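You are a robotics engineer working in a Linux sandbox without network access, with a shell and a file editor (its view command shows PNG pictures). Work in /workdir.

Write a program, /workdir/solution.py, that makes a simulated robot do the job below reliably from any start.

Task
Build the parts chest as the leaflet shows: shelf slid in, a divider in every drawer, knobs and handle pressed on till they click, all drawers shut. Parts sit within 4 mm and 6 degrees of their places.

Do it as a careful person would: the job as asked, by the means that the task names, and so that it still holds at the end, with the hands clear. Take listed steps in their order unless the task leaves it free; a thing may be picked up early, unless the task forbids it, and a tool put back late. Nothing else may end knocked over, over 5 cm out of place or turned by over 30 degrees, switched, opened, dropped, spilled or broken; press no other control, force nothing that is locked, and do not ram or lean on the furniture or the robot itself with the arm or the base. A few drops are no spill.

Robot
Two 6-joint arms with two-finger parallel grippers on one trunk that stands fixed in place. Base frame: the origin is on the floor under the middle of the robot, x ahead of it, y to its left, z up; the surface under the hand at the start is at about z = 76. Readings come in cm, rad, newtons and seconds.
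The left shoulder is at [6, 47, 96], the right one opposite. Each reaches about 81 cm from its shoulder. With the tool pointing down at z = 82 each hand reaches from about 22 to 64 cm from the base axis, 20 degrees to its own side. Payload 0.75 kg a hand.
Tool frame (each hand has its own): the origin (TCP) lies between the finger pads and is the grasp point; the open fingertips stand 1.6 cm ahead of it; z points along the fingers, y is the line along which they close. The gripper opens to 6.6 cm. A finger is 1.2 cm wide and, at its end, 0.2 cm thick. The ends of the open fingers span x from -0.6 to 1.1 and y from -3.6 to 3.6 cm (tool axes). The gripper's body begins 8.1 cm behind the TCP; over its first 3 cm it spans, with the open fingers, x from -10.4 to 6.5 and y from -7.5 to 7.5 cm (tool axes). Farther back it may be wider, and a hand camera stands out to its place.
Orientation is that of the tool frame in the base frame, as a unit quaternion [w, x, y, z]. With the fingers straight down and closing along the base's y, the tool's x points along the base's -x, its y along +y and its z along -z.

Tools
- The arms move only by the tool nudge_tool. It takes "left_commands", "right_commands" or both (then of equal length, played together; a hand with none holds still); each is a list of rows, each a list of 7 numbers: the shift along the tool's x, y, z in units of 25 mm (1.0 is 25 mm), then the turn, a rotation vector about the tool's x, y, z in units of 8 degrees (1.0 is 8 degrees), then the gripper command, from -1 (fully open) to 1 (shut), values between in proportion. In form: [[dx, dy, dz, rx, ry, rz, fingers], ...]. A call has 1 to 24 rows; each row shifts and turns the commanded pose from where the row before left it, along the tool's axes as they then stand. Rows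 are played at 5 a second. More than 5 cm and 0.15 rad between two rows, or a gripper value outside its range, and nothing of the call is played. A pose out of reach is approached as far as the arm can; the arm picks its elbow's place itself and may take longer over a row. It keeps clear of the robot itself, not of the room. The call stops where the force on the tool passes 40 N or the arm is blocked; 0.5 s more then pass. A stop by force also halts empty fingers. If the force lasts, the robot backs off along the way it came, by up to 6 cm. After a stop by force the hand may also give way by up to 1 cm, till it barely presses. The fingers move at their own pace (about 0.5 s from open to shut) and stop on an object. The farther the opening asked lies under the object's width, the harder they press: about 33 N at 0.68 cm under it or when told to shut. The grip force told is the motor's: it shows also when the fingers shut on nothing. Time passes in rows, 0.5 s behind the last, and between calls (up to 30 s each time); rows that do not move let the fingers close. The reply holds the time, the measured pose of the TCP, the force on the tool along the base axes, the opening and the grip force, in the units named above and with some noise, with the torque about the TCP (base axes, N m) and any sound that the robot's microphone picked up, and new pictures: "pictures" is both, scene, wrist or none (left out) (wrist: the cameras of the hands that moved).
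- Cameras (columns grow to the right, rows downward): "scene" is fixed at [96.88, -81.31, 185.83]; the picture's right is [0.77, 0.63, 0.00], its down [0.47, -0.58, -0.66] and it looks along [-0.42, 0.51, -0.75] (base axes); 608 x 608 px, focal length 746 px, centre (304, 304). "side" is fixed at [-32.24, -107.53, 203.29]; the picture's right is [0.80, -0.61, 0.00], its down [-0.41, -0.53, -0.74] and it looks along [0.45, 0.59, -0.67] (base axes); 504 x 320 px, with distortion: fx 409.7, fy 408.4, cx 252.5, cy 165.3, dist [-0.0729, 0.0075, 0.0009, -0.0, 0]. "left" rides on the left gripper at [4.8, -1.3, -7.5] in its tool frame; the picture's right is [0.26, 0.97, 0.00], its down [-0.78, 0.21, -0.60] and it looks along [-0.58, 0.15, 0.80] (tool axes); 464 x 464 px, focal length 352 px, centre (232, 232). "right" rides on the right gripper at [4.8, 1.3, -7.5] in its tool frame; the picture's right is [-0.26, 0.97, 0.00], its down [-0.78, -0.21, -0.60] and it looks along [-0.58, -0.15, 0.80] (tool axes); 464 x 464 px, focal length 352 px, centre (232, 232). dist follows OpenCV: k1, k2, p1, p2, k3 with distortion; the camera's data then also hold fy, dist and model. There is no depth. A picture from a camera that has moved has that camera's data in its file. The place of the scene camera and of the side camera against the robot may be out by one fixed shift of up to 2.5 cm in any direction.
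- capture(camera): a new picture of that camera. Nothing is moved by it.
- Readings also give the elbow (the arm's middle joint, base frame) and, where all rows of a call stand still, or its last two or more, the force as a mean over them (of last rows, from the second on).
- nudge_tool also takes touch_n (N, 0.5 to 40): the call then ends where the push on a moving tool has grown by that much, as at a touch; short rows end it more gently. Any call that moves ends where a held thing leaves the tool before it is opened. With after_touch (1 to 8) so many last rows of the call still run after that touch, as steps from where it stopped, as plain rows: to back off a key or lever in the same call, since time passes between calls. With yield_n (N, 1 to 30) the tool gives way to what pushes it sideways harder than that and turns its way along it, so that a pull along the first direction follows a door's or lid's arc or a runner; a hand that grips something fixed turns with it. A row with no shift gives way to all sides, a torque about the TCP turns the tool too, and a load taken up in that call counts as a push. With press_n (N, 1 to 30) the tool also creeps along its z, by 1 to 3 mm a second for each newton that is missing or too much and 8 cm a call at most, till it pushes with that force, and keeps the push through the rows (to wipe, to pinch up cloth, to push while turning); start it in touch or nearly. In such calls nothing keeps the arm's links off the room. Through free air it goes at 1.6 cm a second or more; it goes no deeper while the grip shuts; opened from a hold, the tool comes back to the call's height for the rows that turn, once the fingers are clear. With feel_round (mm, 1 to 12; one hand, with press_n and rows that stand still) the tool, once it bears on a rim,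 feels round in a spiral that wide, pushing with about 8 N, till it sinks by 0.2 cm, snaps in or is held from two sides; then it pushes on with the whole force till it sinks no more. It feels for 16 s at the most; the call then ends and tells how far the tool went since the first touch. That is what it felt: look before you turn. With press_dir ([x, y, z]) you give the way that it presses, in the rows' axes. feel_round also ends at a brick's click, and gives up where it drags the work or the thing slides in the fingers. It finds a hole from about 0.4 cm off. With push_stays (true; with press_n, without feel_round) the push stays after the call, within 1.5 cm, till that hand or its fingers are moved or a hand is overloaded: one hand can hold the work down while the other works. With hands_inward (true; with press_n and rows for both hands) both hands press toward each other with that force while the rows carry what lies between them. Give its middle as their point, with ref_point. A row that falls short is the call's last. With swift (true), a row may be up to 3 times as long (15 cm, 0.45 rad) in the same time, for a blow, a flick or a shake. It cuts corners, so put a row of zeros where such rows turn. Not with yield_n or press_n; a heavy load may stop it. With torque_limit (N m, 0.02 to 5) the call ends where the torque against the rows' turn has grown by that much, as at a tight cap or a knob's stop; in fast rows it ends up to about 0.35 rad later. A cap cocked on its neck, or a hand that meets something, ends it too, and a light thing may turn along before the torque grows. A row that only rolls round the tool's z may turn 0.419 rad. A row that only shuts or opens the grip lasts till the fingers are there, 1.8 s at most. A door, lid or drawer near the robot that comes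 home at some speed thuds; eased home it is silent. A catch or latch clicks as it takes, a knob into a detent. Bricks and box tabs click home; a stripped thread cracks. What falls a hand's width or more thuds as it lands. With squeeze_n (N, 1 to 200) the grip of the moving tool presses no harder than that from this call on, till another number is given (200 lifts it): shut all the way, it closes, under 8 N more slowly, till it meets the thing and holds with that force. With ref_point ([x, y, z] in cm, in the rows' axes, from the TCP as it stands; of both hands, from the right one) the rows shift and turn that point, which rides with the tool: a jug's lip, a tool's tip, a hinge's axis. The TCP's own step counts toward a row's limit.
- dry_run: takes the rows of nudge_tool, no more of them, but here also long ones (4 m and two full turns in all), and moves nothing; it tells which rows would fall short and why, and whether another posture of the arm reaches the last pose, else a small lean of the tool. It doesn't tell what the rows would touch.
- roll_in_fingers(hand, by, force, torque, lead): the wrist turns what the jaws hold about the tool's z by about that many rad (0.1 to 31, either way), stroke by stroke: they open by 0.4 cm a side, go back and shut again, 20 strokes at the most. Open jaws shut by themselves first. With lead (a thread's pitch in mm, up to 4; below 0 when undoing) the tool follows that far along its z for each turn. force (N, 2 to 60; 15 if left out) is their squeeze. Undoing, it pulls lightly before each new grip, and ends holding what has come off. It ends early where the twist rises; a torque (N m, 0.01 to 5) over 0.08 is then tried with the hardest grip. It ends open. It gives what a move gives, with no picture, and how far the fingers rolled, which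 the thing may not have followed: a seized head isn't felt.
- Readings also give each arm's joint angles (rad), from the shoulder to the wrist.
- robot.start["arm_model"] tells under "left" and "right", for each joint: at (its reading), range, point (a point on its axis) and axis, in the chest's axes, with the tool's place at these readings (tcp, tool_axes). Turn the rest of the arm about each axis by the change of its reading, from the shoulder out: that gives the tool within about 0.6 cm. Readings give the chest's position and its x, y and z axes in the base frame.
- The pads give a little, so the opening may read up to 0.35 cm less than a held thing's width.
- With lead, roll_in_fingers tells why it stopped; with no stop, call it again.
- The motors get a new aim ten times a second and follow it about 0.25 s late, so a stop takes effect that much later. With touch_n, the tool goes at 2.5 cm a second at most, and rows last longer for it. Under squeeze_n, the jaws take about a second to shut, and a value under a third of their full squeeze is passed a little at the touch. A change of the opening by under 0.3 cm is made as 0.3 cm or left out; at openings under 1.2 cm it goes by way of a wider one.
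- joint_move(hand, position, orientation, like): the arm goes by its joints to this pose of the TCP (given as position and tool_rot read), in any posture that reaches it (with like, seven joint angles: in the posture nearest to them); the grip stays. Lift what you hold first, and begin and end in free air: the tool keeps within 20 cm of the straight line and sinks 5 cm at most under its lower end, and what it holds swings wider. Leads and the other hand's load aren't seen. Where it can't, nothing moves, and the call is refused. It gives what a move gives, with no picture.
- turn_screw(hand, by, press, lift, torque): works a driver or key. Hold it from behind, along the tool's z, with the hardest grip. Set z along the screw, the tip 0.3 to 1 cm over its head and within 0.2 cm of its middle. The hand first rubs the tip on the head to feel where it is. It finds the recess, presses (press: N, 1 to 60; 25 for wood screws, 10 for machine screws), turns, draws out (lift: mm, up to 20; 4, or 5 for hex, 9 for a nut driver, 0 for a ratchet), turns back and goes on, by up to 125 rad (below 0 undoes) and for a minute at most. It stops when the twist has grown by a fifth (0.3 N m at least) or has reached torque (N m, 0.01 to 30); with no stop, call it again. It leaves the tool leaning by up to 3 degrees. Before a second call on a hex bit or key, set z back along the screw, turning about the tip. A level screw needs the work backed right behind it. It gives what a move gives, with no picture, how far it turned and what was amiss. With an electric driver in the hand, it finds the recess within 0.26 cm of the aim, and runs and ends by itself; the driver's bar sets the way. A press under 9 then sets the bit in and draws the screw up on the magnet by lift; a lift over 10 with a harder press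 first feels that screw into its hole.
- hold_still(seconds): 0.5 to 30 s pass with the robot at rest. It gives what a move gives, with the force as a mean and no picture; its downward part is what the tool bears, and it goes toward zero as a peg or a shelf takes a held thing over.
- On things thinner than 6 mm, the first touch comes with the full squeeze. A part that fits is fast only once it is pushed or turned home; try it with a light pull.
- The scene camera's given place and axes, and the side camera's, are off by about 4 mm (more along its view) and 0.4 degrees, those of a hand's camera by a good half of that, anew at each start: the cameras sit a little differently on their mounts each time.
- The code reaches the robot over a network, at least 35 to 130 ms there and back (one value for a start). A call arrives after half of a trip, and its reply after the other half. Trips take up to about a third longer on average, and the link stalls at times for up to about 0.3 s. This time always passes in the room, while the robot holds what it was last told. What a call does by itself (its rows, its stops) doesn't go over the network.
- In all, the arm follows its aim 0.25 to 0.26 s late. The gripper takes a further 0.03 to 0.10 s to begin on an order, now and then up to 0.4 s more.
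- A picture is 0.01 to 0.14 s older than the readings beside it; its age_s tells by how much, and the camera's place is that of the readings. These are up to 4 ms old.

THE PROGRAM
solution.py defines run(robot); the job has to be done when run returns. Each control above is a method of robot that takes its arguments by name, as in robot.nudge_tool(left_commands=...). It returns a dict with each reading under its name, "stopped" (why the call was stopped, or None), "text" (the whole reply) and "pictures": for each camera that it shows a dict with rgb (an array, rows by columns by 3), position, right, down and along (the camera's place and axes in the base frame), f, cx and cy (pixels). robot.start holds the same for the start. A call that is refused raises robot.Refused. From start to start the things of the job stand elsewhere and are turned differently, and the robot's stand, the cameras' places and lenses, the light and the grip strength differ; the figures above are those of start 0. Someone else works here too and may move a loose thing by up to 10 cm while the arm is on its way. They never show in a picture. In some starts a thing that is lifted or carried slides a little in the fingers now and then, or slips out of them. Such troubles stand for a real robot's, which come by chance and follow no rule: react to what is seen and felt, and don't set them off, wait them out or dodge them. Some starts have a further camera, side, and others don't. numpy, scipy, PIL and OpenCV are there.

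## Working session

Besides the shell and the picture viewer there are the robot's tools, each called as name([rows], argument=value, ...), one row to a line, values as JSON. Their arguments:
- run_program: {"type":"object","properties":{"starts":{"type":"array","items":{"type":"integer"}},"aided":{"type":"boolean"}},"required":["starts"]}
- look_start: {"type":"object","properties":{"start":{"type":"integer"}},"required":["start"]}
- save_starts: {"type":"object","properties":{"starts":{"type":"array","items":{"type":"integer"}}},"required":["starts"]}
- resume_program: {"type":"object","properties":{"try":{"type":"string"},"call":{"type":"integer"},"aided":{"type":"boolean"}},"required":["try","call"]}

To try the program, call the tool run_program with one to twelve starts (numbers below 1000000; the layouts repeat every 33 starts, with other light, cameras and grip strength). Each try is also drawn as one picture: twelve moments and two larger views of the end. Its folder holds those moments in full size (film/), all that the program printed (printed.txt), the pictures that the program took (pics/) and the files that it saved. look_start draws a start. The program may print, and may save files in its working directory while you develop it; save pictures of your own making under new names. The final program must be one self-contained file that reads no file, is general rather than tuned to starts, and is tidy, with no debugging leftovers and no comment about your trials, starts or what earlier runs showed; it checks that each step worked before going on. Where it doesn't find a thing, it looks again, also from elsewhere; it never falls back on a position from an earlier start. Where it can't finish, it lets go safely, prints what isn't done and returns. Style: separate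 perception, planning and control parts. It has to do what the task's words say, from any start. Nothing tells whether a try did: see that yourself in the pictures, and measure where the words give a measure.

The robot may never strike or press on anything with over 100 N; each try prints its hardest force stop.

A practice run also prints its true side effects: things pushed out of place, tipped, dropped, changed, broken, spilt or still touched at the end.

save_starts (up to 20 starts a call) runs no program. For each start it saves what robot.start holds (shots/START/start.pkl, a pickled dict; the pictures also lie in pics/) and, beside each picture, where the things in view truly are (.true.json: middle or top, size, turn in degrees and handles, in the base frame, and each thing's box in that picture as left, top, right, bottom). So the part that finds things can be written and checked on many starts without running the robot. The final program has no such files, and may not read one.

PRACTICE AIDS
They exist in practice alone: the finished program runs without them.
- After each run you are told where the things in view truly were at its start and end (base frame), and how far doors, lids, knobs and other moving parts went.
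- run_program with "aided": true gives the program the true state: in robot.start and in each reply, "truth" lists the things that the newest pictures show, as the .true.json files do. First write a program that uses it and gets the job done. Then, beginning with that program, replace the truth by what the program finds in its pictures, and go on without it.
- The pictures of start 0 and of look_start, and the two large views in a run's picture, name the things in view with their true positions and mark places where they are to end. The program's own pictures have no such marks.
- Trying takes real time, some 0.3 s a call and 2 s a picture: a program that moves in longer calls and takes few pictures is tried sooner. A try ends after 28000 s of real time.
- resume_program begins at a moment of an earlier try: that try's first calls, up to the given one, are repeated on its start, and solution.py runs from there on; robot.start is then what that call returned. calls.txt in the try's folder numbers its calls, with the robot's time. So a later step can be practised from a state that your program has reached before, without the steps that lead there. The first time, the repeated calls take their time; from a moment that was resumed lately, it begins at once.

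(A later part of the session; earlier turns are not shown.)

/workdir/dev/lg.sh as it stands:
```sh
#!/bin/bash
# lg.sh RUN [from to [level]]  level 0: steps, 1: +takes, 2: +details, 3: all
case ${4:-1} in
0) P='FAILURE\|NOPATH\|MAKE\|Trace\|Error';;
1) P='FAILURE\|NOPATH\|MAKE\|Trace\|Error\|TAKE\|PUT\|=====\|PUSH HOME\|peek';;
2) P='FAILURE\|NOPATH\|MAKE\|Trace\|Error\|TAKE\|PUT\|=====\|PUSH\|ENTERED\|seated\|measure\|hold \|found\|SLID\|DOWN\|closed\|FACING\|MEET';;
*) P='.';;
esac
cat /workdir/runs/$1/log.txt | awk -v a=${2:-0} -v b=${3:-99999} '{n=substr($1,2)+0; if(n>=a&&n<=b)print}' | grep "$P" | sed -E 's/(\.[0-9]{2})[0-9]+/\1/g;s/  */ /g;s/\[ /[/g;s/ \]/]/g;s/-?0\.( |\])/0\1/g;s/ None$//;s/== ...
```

```bash
cd /workdir/dev; W=170 ./lg.sh 033_start325 0 99999 0; echo; W=170 ./lg.sh 033_start325 1900 99999 2 | tail -120
```

```text
97 FAILURE the case is not seen where it was fit_shelf>slide_in>sight>vet cpu25 w188
449 FAILURE the drawer does not get where it is needed fit_divider>shift cpu61 w653
687 FAILURE the fingers missed the drawer fit_divider>shift>carry>take>close_on cpu83 w902
1349 FAILURE stopped in row 3 (left hand): the held thing left the tool; the commanded pose is now the measured one fit_knob>travel_and_look>travel>go>follow>follow>run c
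1735 FAILURE the drawer has slid in the fingers fit_knob>take>check_hold cpu188 w2175
1919 FAILURE stopped in row 12 (left hand): the held thing left the tool; the commanded pose is now the measured one fit_drawer>slide_in>travel>go>follow>follow>run cpu20
2242 FAILURE no handle is found fit_handle>loose cpu237 w2806
2271 FAILURE no handle is found fit_handle>loose cpu241 w2862
2299 FAILURE no handle is found fit_handle>loose cpu245 w2919
2324 FAILURE the handle is not where it was fit_handle>fetch>take>close_on>measure cpu248 w2960
2357 FAILURE no handle is found fit_handle>loose cpu253 w3023
2388 FAILURE no handle is found fit_handle>loose cpu258 w3082
2419 FAILURE no handle is found fit_handle>loose cpu264 w3148

1907 = fitting a drawer cpu201 w2391
1907 TAKE drawer left [-2.6 0 1.4] 0 25 0.0 [41.42 27.94 76. -151.1 0]
1909 measure drawer [41.42 27.99 76.19 -151.4 0.36] [-0.01 -0.04 0.19 -0.08 -0.35 -0.3] 0.86 127
1913 measure drawer [41.46 27.96 76.15 -150.97 0.25] [-0.03 0.04 0.15 -0.16 -0.19 0.44] 0.86 133
1915 closed 5.08
1917 hold drawer [0.06 -0.02 -0.04 0.68 -0.07 -0.09] 0.82 130 4
1919 FAILURE stopped in row 12 (left hand): the held thing left the tool; the commanded pose is now the measured one fit_drawer>slide_in>travel>go>follow>follow>run cpu20
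1943 found drawer [39.59 28.41 76. -85.26 0] [-1.75 0.74 -5.02 -0.77 0.06 -16.64]
1952 = fitting a drawer cpu209 w2472
1952 TAKE drawer left [-2.6 0 1.4] 0 42 0.0 [47.33 50.16 76. 120.48 0]
1954 measure drawer [47.41 50.19 76. 120.15 0.14] [-0.02 -0.09 0 0.09 0.1 -0.33] 0.83 114
1957 measure drawer [47.43 50.18 75.99 120.11 0.02] [-0.01 -0.01 -0.01 0.02 -0.01 -0.05] 0.85 128
1960 closed 5.08
1963 hold drawer [0.04 -0.05 -0.05 -0.36 0.61 0.24] 0.87 121 4
1978 ENTERED 1.08 of 1.25 [-0.13 0.05]
1980 SLID [-2.84 -0.08 0.02] -2.60
1983 = pushing a drawer home cpu213 w2506
1983 PUSH HOME drawer right 0 36 0.0 1.28
1986 measure case [51.26 2.08 76.04 -5.21 0.26] [-0.52 -2.08 -0.24 0.44 0 -1.87] 0.96 120
1986 seated drawer [-3.08 0.05 0.1 0 0 0.26] 0.89 102 [-2.72 -0.08 0.04]
1994 PUSH HOME drawer right 0 36 0.0 0.82
1995 measure case [51.25 2.02 76.03 -6. 0.38] [0 -0.05 -0.22 0.32 -0.06 -0.8] 0.95 109
1995 seated drawer [-0.13 0.01 0.09 0 0 0.45] 0.85 69 [0.09 -0.03 0.04]
1995 = fitting a drawer cpu214 w2516
1995 TAKE drawer left [-2.6 0 1.4] 0 25 0.0 [39.47 60.13 76. 89.61 0]
1997 measure drawer [39.57 60.19 75.96 88.88 0.26] [0.06 -0.1 -0.04 -0.1 0.24 -0.72] 0.86 131
2001 measure drawer [39.58 60.19 75.93 88.68 0.26] [0 -0.01 -0.07 -0.1 0.24 -0.2] 0.9 133
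2004 closed 5.08
2006 hold drawer [-0.05 0 -0.05 0.44 0.98 0.61] 0.79 133 4
2023 ENTERED 0.9 of 1.25 [-0.01 0.08]
2025 SLID [-2.72 -0.02 0.14] -2.66
2028 = pushing a drawer home cpu219 w2559
2028 PUSH HOME drawer left 0 36 0.0 0.25
2030 measure case [52.07 4.12 76.19 -3.16 0.52] [0.11 0 -0.06 -0.13 0.25 0.08] 0.9 153
2030 seated drawer [-2.84 0.05 0.12 -0.01 0 -0.77] 0.87 93 [-2.62 0.07 0.04]
2037 PUSH HOME drawer left 0 36 0.0 0.28
2038 measure case [52.1 4.11 76.22 -3.41 0.51] [0.03 -0.02 -0.03 -0.13 0.26 -0.25] 0.94 164
2038 seated drawer [-0.16 0.03 0.1 0 0 -0.64] 0.88 69 [-0.01 0.1 0.04]
2038 = fitting a drawer cpu219 w2567
2038 TAKE drawer left [-2.6 0 1.4] 0 25 0.0 [41.49 40.19 76. 90.18 0]
2039 measure drawer [41.59 40.18 76. 89.85 0.27] [-0.01 -0.1 0 -0.02 0.27 -0.32] 0.86 131
2042 measure drawer [41.61 40.17 76.03 89.88 0.35] [-0.01 -0.02 0.03 -0.14 0.32 0.03] 0.89 141
2045 closed 5.08
2047 hold drawer [0.05 0.02 -0.04 0.6 0.55 0.76] 0.78 133 4
2060 ENTERED 1.08 of 1.25 [-0.03 0.08]
2062 SLID [-2.83 0.06 0.16] -2.68
2065 = pushing a drawer home cpu223 w2603
2065 PUSH HOME drawer left 0 36 0.0 0.0
2067 measure case [52.45 3.97 76.18 -3.48 0.3] [0.12 0.04 -0.04 0 0.15 0.5] 0.92 104
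2067 seated drawer [-2.82 -0.02 0.07 0 0 0.57] 0.85 93 [-2.6 0.01 0.04]
2072 PUSH HOME drawer left 0 36 0.0 0.0
2073 measure case [52.55 3.93 76.22 -4.28 0.48] [0.1 -0.03 -0.01 -0.27 0.11 -0.79] 0.94 113
2073 seated drawer [-0.13 0 0.08 0 0 -0.51] 0.86 71 [0.01 0.05 0.04]
2073 = fitting a drawer cpu224 w2611
2073 TAKE drawer left [-2.6 0 1.4] 0 42 0.0 [39.59 28.47 76. -85.3 0]
2079 measure drawer [39.62 28.31 76.05 -85.41 0.29] [0.16 0.02 0.05 -0.08 0.28 -0.11] 0.89 114
2081 measure drawer [39.59 28.34 76.06 -85.33 0.26] [-0.03 -0.03 0.06 -0.16 0.21 0.08] 0.9 122
2084 closed 5.08
2086 hold drawer [0.02 0.06 0.08 0.31 -0.55 1.54] 0.87 121 5
2108 ENTERED 0.16 of 1.25 [-0.15 -0.26]
2124 ENTERED 1.25 of 1.25 [0.08 -0.03]
2126 SLID [-2.64 0.17 0.26] -2.68
2129 = pushing a drawer home cpu227 w2676
2129 PUSH HOME drawer right 0 36 0.0 0.62
2131 measure case [52.21 3.78 76.1 -4.44 0.34] [-0.65 0.08 -0.05 0.08 -0.16 -3.12] 0.82 86
2131 seated drawer [-2.51 -0.04 0.04 0 -0.01 1.18] 0.44 90 [-2.52 0.14 0.09]
2131 PUSH HOME drawer left 0 36 0.0 0.92
2133 measure case [52.86 3.74 76.23 -1.42 0.39] [0.66 0.01 0.07 0.13 -0.36 3.01] 0.92 132
2133 seated drawer [-2.48 0.01 0.03 0 0 -0.89] 0.86 97 [-2.52 0.14 0.09]
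2139 PUSH HOME drawer left 0 36 0.0 1.38
2140 measure case [52.91 3.75 76.24 -0.93 0.08] [0.05 0.01 0.09 0.34 -0.12 0.49] 0.93 124
2140 seated drawer [-0.02 0.07 0.1 0 0 -0.11] 0.88 67 [0.08 0.18 0.09]
2140 = fitting a drawer cpu228 w2691
2140 TAKE drawer left [-2.6 0 1.4] 0 25 0.0 [45.41 19.97 76. -151.07 0]
2144 measure drawer [45.38 20.09 76.23 -150.68 0.19] [-0.03 -0.13 0.23 -0.18 -0.06 0.39] 0.84 123
2146 measure drawer [45.4 20.11 76.2 -150.75 0] [-0.03 0 0.2 0 0 -0.07] 0.84 135
2151 closed 5.08
2154 hold drawer [0.01 -0.06 -0.06 -0.05 -0.17 0.04] 0.87 130 5
2171 ENTERED 1.23 of 1.25 [0.11 0.13]
2173 SLID [-2.94 0.06 0.25] -2.71
2176 = pushing a drawer home cpu232 w2732
2176 PUSH HOME drawer left 0 36 0.0 0.05
2177 measure case [53. 3.68 76.24 -0.75 0.33] [0.05 0 0.07 -0.08 -0.2 0.01] 0.95 134
2177 seated drawer [-3.05 -0.03 0.21 0 0 -0.51] 0.89 87 [-2.81 0.05 0.09]
2183 PUSH HOME drawer left 0 36 0.0 0.06
2184 measure case [53.04 3.67 76.22 -0.87 0.36] [0.05 -0.02 0.05 -0.16 -0.18 -0.12] 0.95 138
2184 seated drawer [-0.03 0.14 0.11 0 0 -0.51] 0.87 67 [-0.01 0.2 0.09]
2184 = fitting a drawer cpu232 w2739
2184 TAKE drawer left [-2.6 0 1.4] 0 25 0.0 [53.8 30.01 76. 90.77 0]
2187 measure drawer [53.87 30.02 76.04 90.47 0.45] [0.01 -0.07 0.04 -0.02 0.45 -0.31] 0.85 125
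2192 measure drawer [53.81 30.07 75.93 91.07 0.11] [0.05 0.06 -0.07 0.05 0.1 0.6] 0.86 137
2197 closed 5.08
2200 hold drawer [-0.12 -0.03 0.14 0.44 0.99 -0.07] 0.82 129 3
2216 ENTERED 0.54 of 1.25 [-0.18 -0.19]
2227 ENTERED 1.01 of 1.25 [-0.13 -0.09]
2229 SLID [-2.85 -0.08 0.2] -2.82
2232 = pushing a drawer home cpu237 w2795
2232 PUSH HOME drawer left 0 36 0.0 0.0
2234 measure case [53.23 3.65 76.22 -1.4 0.3] [0.09 0.07 0.03 0.17 -0.06 0.57] 0.9 102
2234 seated drawer [-2.78 -0.07 0.02 0 0 -0.18] 0.82 91 [-2.7 -0.01 0.09]
2241 PUSH HOME drawer left 0 36 0.0 0.0
2242 measure case [53.25 3.63 76.21 -1.97 0.45] [0.02 -0.02 0.02 0 0.01 -0.57] 0.96 90
2242 seated drawer [-0.11 0.02 0.13 0 0 0.12] 0.88 67 [0.11 0.03 0.09]
2242 = fitting a handle cpu237 w2806
2242 FAILURE no handle is found fit_handle>loose cpu237 w2806
2271 = fitting a handle cpu241 w2862
2271 FAILURE no handle is found fit_handle>loose cpu241 w2862
2299 = fitting a handle cpu245 w2919
2299 FAILURE no handle is found fit_handle>loose cpu245 w2919
2321 found handle [40.84 -2.82 76.62 71.97 93.5]
2323 = fitting a handle cpu247 w2958
2323 TAKE handle left [1.69 -4. 0.18] 180 -15.0 0.0 [40.84 -2.82 76.62 71.97 93.5]
2324 measure handle [40.65 -2.07 76.62 67.13 93.46] [0.04 -0.41 0.65 -4.87 0.04 0.29] 0.34 25
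2324 FAILURE the handle is not where it was fit_handle>fetch>take>close_on>measure cpu248 w2960
2357 = fitting a handle cpu253 w3023
2357 FAILURE no handle is found fit_handle>loose cpu253 w3023
2388 = fitting a handle cpu258 w3082
2388 FAILURE no handle is found fit_handle>loose cpu258 w3082
2419 = fitting a handle cpu264 w3148
2419 FAILURE no handle is found fit_handle>loose cpu264 w3148
```

View /workdir/runs/033_start325/film.png

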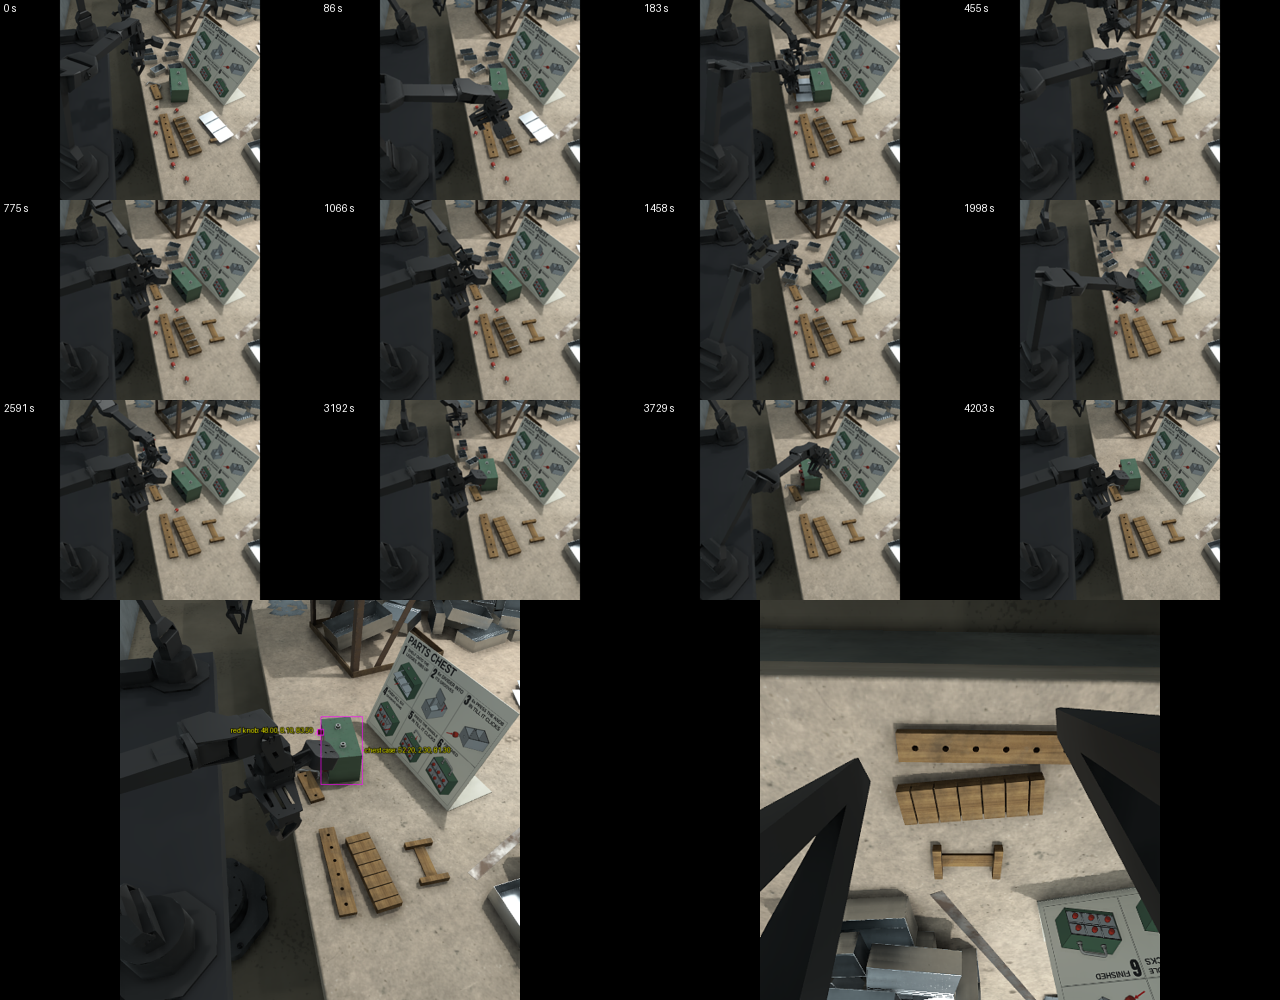

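```bash
cd /workdir/dev; grep -n -i "handle" /workdir/runs/033_start325/log.txt | cut -c1-200 | head -30; W=170 ./lg.sh 033_start325 0 130 3 | head -70; ls /workdir/runs/033_start325 /workdir/runs/033_start325/film; cat top.py
```

```text
27:[20] handles [(array([42.58,  0.25, 76.62, 58.02, 93.5 ]), 0.61, 356)]
54:[25] handles []
184:[130] handles [(array([42.57,  0.12, 76.62, 58.11, 93.5 ]), 0.63, 354)]
210:[135] handles [(array([41.59, -1.4 , 76.62, 55.27, 93.5 ]), 0.63, 371)]
294:[213] handles [(array([42.59,  0.1 , 76.62, 58.25, 93.5 ]), 0.61, 350)]
319:[218] handles [(array([ 58.79,  12.2 ,  76.62, -88.87,  93.5 ]), 0.6, 128), (array([41.57, -1.41, 76.62, 55.71, 93.5 ]), 0.67, 367)]
488:[472] handles []
513:[477] handles []
660:[711] handles []
685:[716] handles []
1284:[1381] handles []
1301:[1386] handles []
1673:[1773] handles []
1687:[1778] handles []
1818:[1943] handles []
1831:[1950] handles []
2081:[2242] ===== fitting a handle cpu237 w2806
2082:[2242] FAILURE no handle is found fit_handle>loose  cpu237 w2806
2089:[2265] handles [(array([40.86, -2.82, 76.62, 71.9 , 93.5 ]), 0.67, 351), (array([64.5 , 16.5 , 76.62, 17.69, 93.5 ]), 0.61, 270)]
2096:[2270] handles [(array([64.5 , 16.49, 76.62, 17.87, 93.5 ]), 0.61, 270)]
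2097:[2271] ===== fitting a handle cpu241 w2862
2098:[2271] FAILURE no handle is found fit_handle>loose  cpu241 w2862
2105:[2293] handles [(array([40.85, -2.8 , 76.62, 71.88, 93.5 ]), 0.68, 351), (array([64.71, 15.99, 76.62, 17.22, 93.5 ]), 0.64, 297)]
2112:[2298] handles [(array([64.74, 15.84, 76.62, 17.51, 93.5 ]), 0.65, 295)]
2113:[2299] ===== fitting a handle cpu245 w2919
2114:[2299] FAILURE no handle is found fit_handle>loose  cpu245 w2919
2121:[2321] handles [(array([40.84, -2.82, 76.62, 71.97, 93.5 ]), 0.68, 348)]
2122:[2321] found handle [40.84 -2.82 76.62 71.97 93.5 ] None
2123:[2323] ===== fitting a handle cpu247 w2958
2125:[2323] TAKE handle left [ 1.69 -4.    0.18] 180 -15.0 0.0 [40.84 -2.82 76.62 71.97 93.5 ]
20 calibration 0.05 2216
20 found leaflet [71.48 0.03 76. 16.46 22.]
20 found case [54.87 -7.43 76. -10.25 0]
20 found long strip [42.8 -34.1 76. -0.76 0]
20 found rack [50.96 -36.46 76. 7.18 0]
20 found short strip [42.47 -6.2 76. 5.57 0]
20 found divider [51.14 -37.94 76.8 97.28 0]
20 found divider [50.86 -34.74 76.8 96.72 0]
20 found divider [51.94 -44.29 76.8 96.76 0]
20 found divider [51.61 -41.11 76.8 97.19 0]
20 found divider [50.09 -28.39 76.8 97. 0]
20 found divider [50.48 -31.57 76.8 96.71 0]
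20 found drawer [58.66 25.13 76. 5.28 0]
20 found drawer [62.39 34.63 76. -33.59 0]
20 found drawer [58.14 12.17 76. 4. 0]
20 found drawer [42.78 30.61 76. 4.73 0]
20 found drawer [47.42 12.32 76. 28.91 0]
20 found drawer [44.27 23.35 76. 0.44 0]
20 found shelf [66.21 -34.88 77.49 17.52 1.88]
20 found rest [66.21 -34.88 76. 17.52 0]
20 found knob [44.9 -56.58 76.8 -118.07 0]
20 found knob [41.58 -49.73 76.8 -75.97 0]
20 found knob [49.74 -21.68 76.8 -145.11 0]
20 found knob [39.35 -26.82 76.8 -44.38 0]
20 found knob [39.81 -17.24 76.8 -171.13 0]
20 found knob [36.8 -33.14 76.8 -115.06 0]
20 handles [(array([42.58, 0.25, 76.62, 58.02, 93.5]), 0.61, 356)]
25 confirm leaflet [0 0.01 0 0 0 0.01] 0.72 85
25 confirm case [-0.03 -0.02 0 0 0 0.05] 0.94 391
25 confirm long strip [0 0 0 0 0 0] 0.97 200
25 confirm rack [0 0 0 0 0 -0.01] 0.73 193
25 confirm short strip [0.01 0.07 0 0 0 0.21] 0.8 175
25 confirm divider [0 0 0 0 0 0] 0.92 107
25 confirm divider [0 -0.01 0 0 0 0.01] 0.91 119
25 confirm divider [0 0.02 0 0 0 -0.02] 0.86 112
25 confirm divider [0 0 0 0 0 -0.02] 0.85 120
25 confirm divider [0 0 0 0 0 0.02] 0.85 112
25 confirm divider [0 0 0 0 0 0.03] 0.79 108
25 confirm drawer [0 0.02 0 0 0 0.11] 0.97 354
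25 confirm drawer [0.01 0 0 0 0 -0.02] 0.97 346
25 confirm drawer [-0.03 -0.01 0 0 0 -0.29] 0.94 270
25 confirm drawer [0.01 0 0 0 0 -0.09] 0.95 239
25 confirm drawer [0 0 0 0 0 0.02] 0.94 218
25 confirm drawer [0 0 0 0 0 0.02] 0.85 271
25 confirm shelf [0 0 0 0 0 -0.01] 0.86 354
25 confirm rest [-0.27 -0.27 0 0 0 -0.1] 0.27 158
25 confirm knob [0 0 0 0 0 0.22] 0.98 81
25 confirm knob [0 0 0 0 0 -0.04] 0.98 63
25 confirm knob [0 0 0 0 0 0.15] 0.92 81
25 confirm knob [0.01 -0.02 0 0 0 -0.62] 0.91 78
25 confirm knob [-0.01 0.04 0 0 0 0.71] 0.96 73
25 confirm knob [0 0 0 0 0 0.05] 0.93 55
25 found rest [66.21 -34.88 76. 17.51 0] [0 0 0 0 0 -0.01]
25 handles []
26 = fitting a shelf cpu12 w83
26 sag [14 -3 2 -10 1 20] [-7 -6 5 18 -1 -8]
26 TAKE shelf right [-2.7 -2.79 0.48] 0 25 0 [66.21 -34.88 77.49 17.52 1.88]
27 measure shelf [66.18 -34.87 77.57 17.48 0.37] [-0.03 0.02 0.07 -0.11 1.53 -0.04] 0.82 49
32 measure shelf [66.32 -34.81 77.42 15.83 2.01] [0.15 0.02 -0.15 -1.88 -0.04 -1.65] 0.88 47
38 at grip [-0.05 -0.01 -0.04 0.21 -0.37 -0.47]
39 closed 0.13
42 hold shelf [-0.04 0 0.05 0 0.17 0.18] 0.78 27 1
47 WATCH [-17.07 17.85 15.05]
49 sighting shelf left [0.7 1.94 0.25 -0.69 -0.02 1.68] 0.96 51
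49 sighting case left [0.78 -0.14 0.23 0.1 0.02 1.43] 0.64 96
49 sighting shelf right [-0.21 0.19 0.29 0.37 -1.04 0.4] 0.87 23
49 sighting case right [0 0 0 0 0 0] 0.0 0
49 trust [0.85 0.89 0.73] 74.0
49 SIGHT shelf lead [-10.38 2.22 0.26] rot [-1.23 -0.08 0.21] ERR [-0.02 2.42 0.03]
56 steer [-0.06 0.09 0.11]
/workdir/runs/033_start325:
calls.txt
dump.pkl
end.pkl
film
film.png
log.txt
pics
printed.txt
shots.bin
solution.py

/workdir/runs/033_start325/film:
00_0s.png
01_86s.png
02_183s.png
03_455s.png
04_775s.png
05_1066s.png
06_1458s.png
07_1998s.png
08_2591s.png
09_3192s.png
10_3729s.png
11_4203s.png
from lib import *
# top.py x0,y0,x1,y1 height RUN@call ... : top mosaic of the tour that ended near a call
x0,y0,x1,y1=eval(sys.argv[1]); h=float(sys.argv[2]); ims=[];lab=[]
for a in sys.argv[3:]:
    r,c=a.split('@'); D,arms,V=load_run('/workdir/runs/'+r)
    cs=sorted({v.call for v in V['tour']},key=lambda k:abs(k-int(c)))[0]; W=[v for v in V['tour'] if v.call==cs]
    cell=max(x1-x0,y1-y0)/420; size=(int((x1-x0)/cell),int((y1-y0)/cell)); tot=np.zeros((size[1],size[0],3)); wt=np.zeros(size[::-1])+1e-12
    P=np.array([x0,y0])+cell*np.stack(np.meshgrid(*map(np.arange,size)),-1)
    for v in W:
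        H=v.level_homography((x0,y0),cell,76+h); m=warp(v.clear,H,size)*(v.project(np.dstack([P,np.full(P.shape[:2],76+h)]))[1]>1)
        w=m*(20/np.maximum(np.hypot(np.linalg.norm(P-v.camera[:2,3],axis=2),15),1))**14
        tot+=w[...,None]*warp(v.rgb,H,size); wt+=w
    im=(tot/wt[...,None]).astype(np.uint8)[...,::-1]
    ims.append(np.ascontiguousarray(im.transpose(1,0,2)[::-1,::-1])); lab.append(a[9:])
cv2.imwrite('/workdir/v/a.png',mont(ims,3,lab))
```

```bash
cd /workdir/dev; cat src/45* src/47*
```

```text
# ---------------------------------------------------------------------------
# Perception: finding things by their colour in charts of the bench
# ---------------------------------------------------------------------------

WHOLE_BENCH = np.array([(30.0, -76.0), (86.0, 68.0)])


class Chart:
    """Several views laid over each other on a level grid; columns run along x and rows along y."""

    def __init__(self, views, area=WHOLE_BENCH, cell=0.35):
        self.views, self.corner, self.cell = views, np.array(area[0], float), cell
        self.size = tuple(int(count) for count in (area[1] - self.corner) / cell)
        self.places = self.corner + cell * np.stack(np.meshgrid(*map(np.arange, self.size)), -1)

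    def cell_at(self, frame):
        return tuple(np.round((frame[:2, 3] - self.corner) / self.cell).astype(int)[::-1])

    def share(self, stuff, height, prior=0.0):
        """How far the views agree that each cell at a height shows a stuff, and the weight of those views."""
        total, weight = np.zeros((2, *self.size[::-1]), np.float32)
        for view in self.views:
            homography = view.level_homography(self.corner, self.cell, TABLE_Z + height)
            columns, rows = (np.arange(count, dtype=np.float32) for count in self.size)
            depth = (homography[2, 0] * columns + homography[2, 2]).astype(np.float32) \
                + (homography[2, 1] * rows).astype(np.float32)[:, None]
            usable = view.clear if stuff == "green" else view.clear & (view.stuffs["green"] < 128)
            layers = warp(cv2.merge([view.stuffs[stuff] * usable, usable * 255]), homography, self.size)
            sharpness = np.where(depth > 1, 30 / np.maximum(depth, 18), 0) ** 3 / 255
            total += sharpness * layers[..., 0]
            weight += sharpness * layers[..., 1]
        return (total + 0.15 * prior) / (weight + 0.15), weight

    def covered(self, outline):
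        cells = np.round((np.asarray(outline)[:, :2] - self.corner) / self.cell * 16).astype(np.int32)
        return cv2.fillConvexPoly(np.zeros(self.size[::-1], np.uint8), cv2.convexHull(cells), 1, shift=4) > 0

    def stencil(self, rectangles, yaw, radius):
        image = np.zeros((2 * radius + 1,) * 2, np.uint8)
        for x0, x1, y0, y1 in rectangles:
            corners = np.array([(x0, y0), (x1, y0), (x1, y1), (x0, y1)]) @ rot_z(yaw)[:2, :2].T
            cv2.fillConvexPoly(image, np.round((corners / self.cell + radius) * 16).astype(np.int32), 255, shift=4)
        return image.astype(np.float32)

    def matches(self, share, inside, around, yaws, apart, most, least=0.3):
        """The best poses and scores of a pattern that has the stuff inside and none around it."""
        radius = int(np.max(np.hypot(*np.abs(np.array(around)).reshape(-1, 2, 2).max(2).T)) / self.cell) + 2
        best, turned = np.full(share.shape, -1, np.float32), np.zeros(share.shape)
        for yaw in yaws:
            core = self.stencil(inside, yaw, radius)
            rim = np.maximum(self.stencil(around, yaw, radius) - cv2.dilate(core, None), 0)
            score = cv2.filter2D(share, -1, core / core.sum() - rim / rim.sum(), borderType=cv2.BORDER_CONSTANT)
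            turned[score > best] = yaw
            best = np.maximum(best, score)
        found = []
        while len(found) < most and best.max() > least:
            cell = np.unravel_index(best.argmax(), best.shape)
            found.append((flat_pose(*self.places[cell], turned[cell]), float(best[cell])))
            best[np.linalg.norm(self.places - self.places[cell], axis=2) < apart] = -1
        return found

    def slabs(self, share, shape, most, least=0.3, rim=1.2, step=7.5):
        """Poses and scores of patches with a shape's outline."""
        x, y = shape.high[:2] - self.cell / 2
        return self.matches(share, [(-x, x, -y, y)], [(-x - rim, x + rim, -y - rim, y + rim)],
                            np.arange(-90, 90, step) * DEG, 1.8 * min(x, y), most, least)


def around(frame, reach):
    return frame[:2, 3] + np.array([[-reach], [reach]])


def nearest_views(views, frame, count):
    """The views that show a place, the closest first."""
    showing = [view for view in views if view.shows(frame[:3, 3] + Z)]
    return sorted(showing, key=lambda view: np.linalg.norm(view.camera[:3, 3] - frame[:3, 3]))[:count]


def footprint(shape, frame, margin=0.0):
    bounds = zip(shape.low - margin, shape.high + margin)
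    return apply(frame, list(itertools.product(*bounds)))[:, :2]


def facing_evidence(thing, frame, views, others):
    """By how many pieces of edge the pictures bear out the marks of the front better than at the other end."""
    marks, chance = (CASE_MARKS, 0.68) if thing.shape is CASE else (DRAWER_MARKS, 0.4)
    for part in thing.parts(DIVIDER) + thing.parts(KNOB):
        marks = marks.joined(part.shape, part.frame[:3, 3])

    def evidence(candidate):
        support, count = edge_support(marks, candidate, views, thing.placed(candidate) + others)
        return (support - chance) * count
    return evidence(frame) - evidence(turned(frame))


def best_fits(fits, least, most=1, middle=0 * Z, apart=1.3):
    """The frames of the best supported fits whose middles lie apart."""
    frames = []
    for frame, support, count in sorted(fits, key=lambda fit: 2 / (fit[2] + 1) - fit[1]):
        alone = all(distance(frame @ pose(middle), other @ pose(middle)) > apart for other in frames)
        if support > least and count >= 12 and alone:
            frames.append(frame)
    return frames[:most]


def aim_knob(views, middle):
    """The fit of a knob that lies on its side near a place: the red body, and the way its steel pin points."""
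    chart = Chart(views, around(pose(middle), 2.6), 0.1)
    red, steel = (chart.share(stuff, middle[2] - TABLE_Z)[0] for stuff in ("red", "steel"))
    centre = middle[:2]
    for reach in (1.6, 1.2):
        weights = red ** 4 * (np.linalg.norm(chart.places - centre, axis=2) < reach) + 1e-9
        centre = np.tensordot(weights, chart.places, 2) / weights.sum()
    offsets = chart.places - centre
    pin = steel ** 2 * (np.abs(np.linalg.norm(offsets, axis=2) - 1.3) < 0.3)
    bearings = np.arctan2(offsets[..., 1], offsets[..., 0])
    yaws = np.arange(0, 360, 6) * DEG
    scores = np.array([np.sum(pin * np.exp(12 * np.cos(bearings - yaw) - 12)) for yaw in yaws])
    peaks = np.flatnonzero((scores >= np.roll(scores, 1)) & (scores >= np.roll(scores, -1)))
    fits = [fit_edges(KNOB, flat_pose(*centre, yaws[peak], middle[2]) @ pose(X * KNOB_LENGTH / 2),
                      views[:3], level_ways(0.12, 7 * DEG), count=160)
            for peak in sorted(peaks, key=lambda index: -scores[index])[:3]]
    return max(fits, key=lambda fit: fit[1])


def refit_knob(fit, frame, views, ways, others=()):
    """A poor fit of a knob, or a clearly better one in which it has turned or rolled from its frame."""
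    middle = frame @ pose(-X * KNOB_LENGTH / 2)
    starts = [turned(middle, yaw * DEG) @ pose(X * KNOB_LENGTH / 2) for yaw in range(30, 360, 30)]
    starts.append(aim_knob(views, middle[:3, 3])[0])
    best = max((fit_edges(KNOB, start, views, ways, others, count=160) for start in starts), key=lambda other: other[1])
    return best if best[1] > fit[1] + 0.06 else fit


class Finder:
    """Searches views of the bench for things, leaving out the places of those that are known."""

    def __init__(self, views, world):
        self.views, self.world, self.chart = views, world, Chart(views)
        self.workspace = self.chart.places[..., 0] < 75

    @property
    def known(self):
        return self.world.placed()

    def find(self, shape, most):
        searches = {LEAFLET: self.leaflet, CASE: self.case, DRAWER: self.drawers, SHELF: self.shelf, REST: self.rest,
                    HANDLE: self.handle, KNOB: self.knobs, DIVIDER: self.dividers}
        return searches[shape](most) if shape in searches else self.plank(shape)

    def share(self, stuff, height, without=(), margin=0.8, prior=0.0):
        """A stuff's share in the chart, blank under the leaflet and under known things of some shapes."""
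        share = self.chart.share(stuff, height, prior)[0]
        for shape, frame in self.known:
            if shape is LEAFLET:
                share[self.chart.covered(apply(frame, [(x, y, 0) for x in (1, 40) for y in (-24, 24)]))] = 0
            elif shape in without:
                share[self.chart.covered(footprint(shape, frame, margin))] = 0
        return share

    def blockers(self, frame):
        return [entry for entry in self.known if entry[0] in (CASE, DRAWER) and distance(entry[1], frame) > 1.5]

    def fit(self, shape, frame, ways, count=4, rounds=(1.0, 0.25)):
        views = nearest_views(self.views, frame @ pose(shape.middle), count)
        return fit_edges(shape, frame, views, ways, self.blockers(frame), rounds)

    def faced(self, thing, frame, habit):
        """The frame, turned round if its front shows at the other end; habit favours the way the thing faced."""
        views = self.views if thing.shape is CASE else nearest_views(self.views, frame, 4)
        evidence = facing_evidence(thing, frame, views, self.blockers(frame))
        return frame if evidence + habit * frame[:3, 0] @ thing.frame[:3, 0] > 0 else turned(frame)

    def leaflet(self, most):
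        share = (1 - self.share("bench", 0.3, prior=0.3) ** 0.5) * (self.chart.places[..., 0] > self.world.edge + 8)
        yaws = np.arange(-30, 31, 3) * DEG
        found = self.chart.matches(share, [(0, 7, -20.5, 20.5)], [(-4, 7, -25, 25)], yaws, 30, most)
        return [fit_edges(LEAFLET, flat @ pose(axes=rot_y(LEAFLET_LEAN)), self.views, level_ways(0.7, 1.5 * DEG))[0]
                for flat, _ in found]

    def case(self, most):
        found = self.chart.slabs(self.share("green", CASE_TOP, prior=0.6) ** 3, CASE, most)
        return best_fits([self.fit(CASE, flat, level_ways(0.5, 3 * DEG), 8) for flat, _ in found], 0.45)

    def drawers(self, most):
        """Only if too few show upright are other attitudes tried."""
        def patches(outline):
            share = self.share("steel", outline.high[2], (CASE, DRAWER, SHELF, RACK), 0.3) ** 1.5
            return [flat for flat, _ in self.chart.slabs(share * self.workspace, outline, most + 4, rim=0.9)]

        level, flats = level_ways(0.3, 4 * DEG), patches(DRAWER)
        fits = [self.fit(DRAWER, flat, level) for flat in flats]
        if len(best_fits(fits, 0.85, most)) < most:
            ways = level + tilting_ways(0.15, 4 * DEG)
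            others = [self.fit(DRAWER, flat @ slant, ways, rounds=(1.0, 0.5, 0.2))
                      for flat, fit in zip(flats, fits) if 0.35 < fit[1] < 0.85 for slant in SLANTS]
            others += [self.fit(DRAWER, flat @ frame, level, rounds=(1.5, 0.6, 0.2))
                       for frame, outline in TUMBLES for flat in patches(outline)[:most + 1]]
            log("drawers", [(desc(f), round(s, 2), c) for f, s, c in sorted(fits + others, key=lambda fit: -fit[1])[:4]])
            fits += [(frame, support - 0.05, count) for frame, support, count in others]
        return [self.way_up(frame) for frame in best_fits(fits, 0.66, most, DRAWER.middle, 3.3)]

    def way_up(self, drawer):
        """The frame of a level drawer, turned over if nothing but a plain bottom shows within its outline."""
        views = nearest_views(self.views, drawer @ pose(DRAWER.middle), 4)
        plain = np.median([stray_edges(DRAWER, drawer, view) for view in views]) < 0.05
        return drawer @ UPSIDE_DOWN if plain and drawer[2, 2] > UPRIGHT else drawer

    def shelf(self, most):
        """The shelf may lie on the bench, on its rest or aslant with one edge on each."""
        ways = level_ways(0.4, 3 * DEG) + tilting_ways(0.3, 4 * DEG)
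        starts = [pose(Z * 0.2), pose(Z * 1.6)]
        starts += [pose(Z * height, rotation(sign * tilt * DEG * axis))
                   for sign in (1, -1) for height, tilt, axis in ((0.9, 11, Y), (1.5, 20, Y), (1.0, 7, X))]
        found = self.chart.slabs(self.share("steel", 1.2, (CASE, DRAWER, RACK)), SHELF, most)
        return best_fits([self.fit(SHELF, flat @ start, ways, rounds=(1.0, 0.5, 0.2))
                          for start in starts for flat, _ in found], 0.55)

    def handle(self, most):
        """The handle lies on its side or stands on its pins."""
        fits, bar, legs = [], [(-0.2, 0.2, -3.2, 3.2)], [(0.5, 2.6, 3.8, 4.2), (0.5, 2.6, -4.2, -3.8)]
        for stance, bars in ((HANDLE_LYING, bar + legs), (HANDLE_STANDING, bar)):
            share = np.sqrt(self.share("steel", apply(stance, Z * BAR_Z)[2], (CASE, DRAWER, SHELF, RACK), 0.5))
            wide = cv2.morphologyEx(share, cv2.MORPH_OPEN, np.ones((int(2.2 / self.chart.cell),) * 2))
            share[self.chart.places[..., 0] < self.world.edge] = 0
            found = self.chart.matches(np.maximum(share - wide, 0), bars, [(-1.5, bars[-1][1] + 1.5, -5.4, 5.4)],
                                       np.arange(0, 360, 7.5) * DEG, 3, 3, 0.3)
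            fits += [self.fit(HANDLE, flat @ stance, level_ways(0.25, 4 * DEG), 6) for flat, _ in found]
        if any(thing.shape is HANDLE for thing in self.world.lost):
            fits += [fit for case in self.world.all(CASE) for fit in self.handles_on(case.frame, bar + legs)]
        log("handles", [(desc(f), round(s, 2), c) for f, s, c in fits if s > 0.6])
        return best_fits([fit for fit in fits if apply(fit[0], Z * BAR_Z)[0] > self.world.edge + 1], 0.68, most)

    def handles_on(self, case, bars):
        """Fits of a handle that stands in the case's sockets or has toppled from them, maybe with a pin on one."""
        share = (1 - self.share("green", CASE_TOP + 0.6, prior=1.0)) * self.chart.covered(footprint(CASE, case, 0.5))
        found = self.chart.matches(share, bars, [(-1.5, 4.1, -5.4, 5.4)], np.arange(0, 360, 7.5) * DEG, 2, 4, 0.15)
        starts = [flat @ pose(Z * (CASE_TOP + 0.15)) @ HANDLE_LYING for flat, _ in found]
        ways = level_ways(0.25, 4 * DEG) + tilting_ways(0.1, 4 * DEG)
        return [self.fit(HANDLE, start, ways, 6, (1.0, 0.5, 0.2)) for start in starts + [case @ pose(Z * SOCKET_TOP)]]

    def knobs(self, most):
        """A knob lies on the bench or on one of the strips."""
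        raised = np.any([np.zeros(self.chart.size[::-1], bool)] + [
            self.chart.covered(footprint(*entry)) for entry in self.known if entry[0] in (LONG_STRIP, SHORT_STRIP)], 0)
        heights = KNOB_RADIUS + raised * LONG_STRIP.high[2]
        share = sum(self.share("red", height, (KNOB,), 0.2) * (heights == height) for height in np.unique(heights))
        found = self.chart.matches(share, [(-0.5, 0.5, -0.5, 0.5)], [(-2.2, 2.2, -2.2, 2.2)], [0.0], 1.6, most, 0.4)
        return [aim_knob(nearest_views(self.views, flat, 4), flat[:3, 3] + Z * heights[self.chart.cell_at(flat)])[0]
                for flat, _ in found]

    def dividers(self, most):
        """The dividers stand in the slots of the rack."""
        taken = [frame for shape, frame in self.known if shape is DIVIDER]
        slots = [rack @ slot for shape, rack in self.known if shape is RACK for slot in SLOTS]
        return best_fits([self.fit(DIVIDER, slot, level_ways(0.1, 1 * DEG)) for slot in slots
                          if all(distance(slot, frame) > 1.6 for frame in taken)], 0.5, most)

    def woodwork(self):
        share = np.sqrt(self.share("wood", 1.3, (LONG_STRIP, RACK, SHORT_STRIP), 1.2, prior=0.1))
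        return share * (self.chart.places[..., 1] < 30)

    def plank(self, shape):
        share = self.woodwork()
        if shape is RACK:
            share = cv2.morphologyEx(share, cv2.MORPH_CLOSE, np.ones((4, 4)))
        found = self.chart.slabs(share, shape, 1, step=4)
        return [self.fit(shape, flat, level_ways(0.3, 2 * DEG))[0] for flat, _ in found]

    def rest(self, most):
        """If the rest does not show, it is under the shelf that lies raised."""
        rails = [(-3.8, 3.8, 4.4, 5.7), (-3.8, 3.8, -5.7, -4.4), (-1, 1, -4.4, 4.4)]
        found = self.chart.matches(self.woodwork(), rails, [(-5, 5, -7, 7)], np.arange(-90, 90, 5) * DEG, 9, most, 0.25)
        hidden = [along_bench(flat_pose(0, 0, 0), shelf.frame) for shelf in self.world.all(SHELF)
                  if shelf.frame[2, 3] > TABLE_Z + 0.6]
        return [flat for flat, _ in found] or hidden

    def bench_edge(self):
        """The x at which the bench begins."""
        profile = np.percentile(self.chart.share("bench", 0, prior=0.5)[0], 70, axis=0)
        xs = self.chart.places[0, :, 0]
        return float(np.max(xs[(profile < 0.8) & (xs < 44)], initial=xs[0])) + self.chart.cell

    def clutter(self):
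        """Places of whatever else stands on the bench; its height is not known. In a glare the bench has no colour."""
        chart = self.chart
        share, weight = chart.share("bench", 1.0, prior=0.5)
        foreign = (share + chart.share("glare", 0.0)[0] < 0.3) & (weight > 0.2)
        foreign &= chart.places[..., 0] > self.world.edge + 8
        for shape, frame in self.known:
            foreign &= ~chart.covered(footprint(shape, frame, 3.5))
            if shape is LEAFLET:
                foreign &= ~chart.covered(apply(frame, [(x, y, 0) for x in (1, 40) for y in (-24, 24)]))
        _, labels, sizes, _ = cv2.connectedComponentsWithStats(foreign.astype(np.uint8))
        return chart.places[foreign & (sizes[labels, cv2.CC_STAT_AREA] * chart.cell ** 2 > 25)]

    def blind_spots(self):
        """Places beside the case that it hides from all the views."""
        chart = self.chart
        blind = chart.share("red", KNOB_RADIUS)[1] < 0.25
        return np.vstack([np.zeros((0, 2))] + [
            chart.places[blind & chart.covered(footprint(CASE, frame, 9)) & ~chart.covered(footprint(CASE, frame, 1.2))]
            for shape, frame in self.known if shape is CASE])
# ---------------------------------------------------------------------------
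# Perception: keeping stock of what stands where
# ---------------------------------------------------------------------------

STOCK = {LEAFLET: 1, CASE: 1, LONG_STRIP: 1, RACK: 1, SHORT_STRIP: 1,
         DIVIDER: 6, DRAWER: 6, SHELF: 1, REST: 1, KNOB: 6, HANDLE: 1}
PARTS = (CASE, SHELF, DIVIDER, KNOB, DRAWER, HANDLE)
UPRIGHT = math.cos(3 * DEG)


class Thing:
    """A loose thing or a part of one. The frames of its fitted parts are told in its own.

    A shelf is shaken if its case has been carried since it was first home.
    """

    def __init__(self, shape):
        self.shape, self.frame, self.fitted = shape, np.eye(4), []
        self.seat, self.home, self.shaken, self.setbacks = None, False, False, 0

    def placed(self, frame=None):
        frame = self.frame if frame is None else frame
        return [(self.shape, frame)] + [entry for part in self.fitted for entry in part.placed(frame @ part.frame)]

    @property
    def look(self):
        """The shape that it shows. Drawers have too much play in their bays to serve as marks of the case."""
        whole = self.shape
        for part in self.fitted:
            whole = whole.joined(part.look, part.frame[:3, 3], part.home and part.shape not in (DRAWER, HANDLE))
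        return whole

    def parts(self, shape):
        return [part for part in self.fitted if part.shape is shape]

    @property
    def askew(self):
        return self.shape is DRAWER and bool(self.frame[2, 2] < UPRIGHT)

    @property
    def overturned(self):
        return self.askew and bool(self.frame[2, 2] < -0.7)

    @property
    def radius(self):
        return float(np.linalg.norm(self.shape.high[:2]))

    @property
    def underside(self):
        return np.vstack([apply(seat, shape.underside) for shape, seat in self.placed(np.eye(4))
                          if shape is self.shape or shape is KNOB])


class World:
    """The things on the bench and in the hands, and those that have gone from their last known places.

    Shunned are the frames to which no path has been found in the present step.
    """

    def __init__(self):
        self.things, self.lost, self.shunned = [], [], []
        self.edge, self.clutter, self.blind = None, np.zeros((0, 2)), np.zeros((0, 2))

    def all(self, shape):
        return [thing for thing in self.things if thing.shape is shape]

    def placed(self, *without):
        return [entry for thing in self.things if thing not in without for entry in thing.placed()]

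    def lacking(self, shape):
        entries = self.placed() + [entry for thing in self.lost for entry in thing.placed()[1:]]
        return STOCK[shape] - sum(entry[0] is shape for entry in entries)

    def lose(self, thing):
        if thing in self.things:
            self.things.remove(thing)
            self.lost.append(thing)

    def regain(self, thing):
        self.lost.remove(thing)
        self.things.append(thing)

    def nearest_lost(self, shape, frame):
        """The distance to the nearest lost thing of a shape, and that thing."""
        return min(((distance(thing.frame, frame), thing) for thing in self.lost if thing.shape is shape),
                   key=lambda entry: entry[0], default=(math.inf, None))

    def fit(self, part, target, seat, short=0 * Z):
        self.things.remove(part)
        part.seat, part.frame = seat, shifted(seat, short)
        part.home, part.shaken = not np.any(short), False
        target.fitted.append(part)

    def unfit(self, part, target):
        target.fitted.remove(part)
        part.frame = target.frame @ part.frame
        self.lost.append(part)


def confirm_things(world, finder, held):
    """Sharpens the poses of the things that the views bear out, and loses those that they deny."""
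    for thing in [thing for thing in world.things if thing not in held]:
        frame, support, count = finder.fit(thing.look, thing.frame, level_ways(0.2, 2 * DEG))
        if thing.shape is KNOB and 0.55 < support < 0.85:
            frame, support, count = refit_knob((frame, support, count), frame, nearest_views(finder.views, frame, 3),
                                               level_ways(0.15, 7 * DEG), finder.blockers(frame))
        log("confirm", thing.shape.name, dd(thing.frame, frame), round(support, 2), count)
        if count >= 12 and support < (0.7 if thing.shape is DRAWER else 0.55):
            world.lose(thing)
        elif count >= 12:
            doubtful = thing.shape in (CASE, DRAWER) and not thing.parts(SHELF)
            thing.frame = finder.faced(thing, frame, 6) if doubtful else frame


def search_things(world, finder, shape):
    """Finds those that are lacking of a shape; each is taken for the lost one that was nearest."""
    frames = finder.find(shape, world.lacking(shape))
    for frame in sorted(frames, key=lambda found: world.nearest_lost(shape, found)[0]):
        known = world.nearest_lost(shape, frame)[1]
        thing = known or Thing(shape)
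        if shape in (CASE, DRAWER):
            frame = finder.faced(thing, frame, 100 if thing.parts(SHELF) else 6 if known or shape is DRAWER else 0)
        log("found", shape.name, desc(frame), known and dd(known.frame, frame))
        thing.frame = frame
        for divider in thing.parts(DIVIDER):
            divider.home &= frame[2, 2] > 0.7
        if known:
            world.lost.remove(known)
        world.things.append(thing)


def take_stock(world, views, held=()):
    finder = Finder(views, world)
    world.edge = world.edge or finder.bench_edge()
    confirm_things(world, finder, held)
    for shape in STOCK:
        if world.lacking(shape) > 0:
            search_things(world, finder, shape)
        for thing in [thing for thing in world.lost if thing.shape is shape and shape not in PARTS]:
            world.regain(thing)
    if not held:
        world.clutter = finder.clutter()
        world.blind = finder.blind_spots() if any(map(world.lacking, PARTS)) else np.zeros((0, 2))
```

```bash
cd /workdir/dev; python3 top.py 32,-16,56,12 0.8 033_start325@20 033_start325@25 033_start325@135 033_start325@472 033_start325@2265 033_start325@2321
```

```text
(no output)
```

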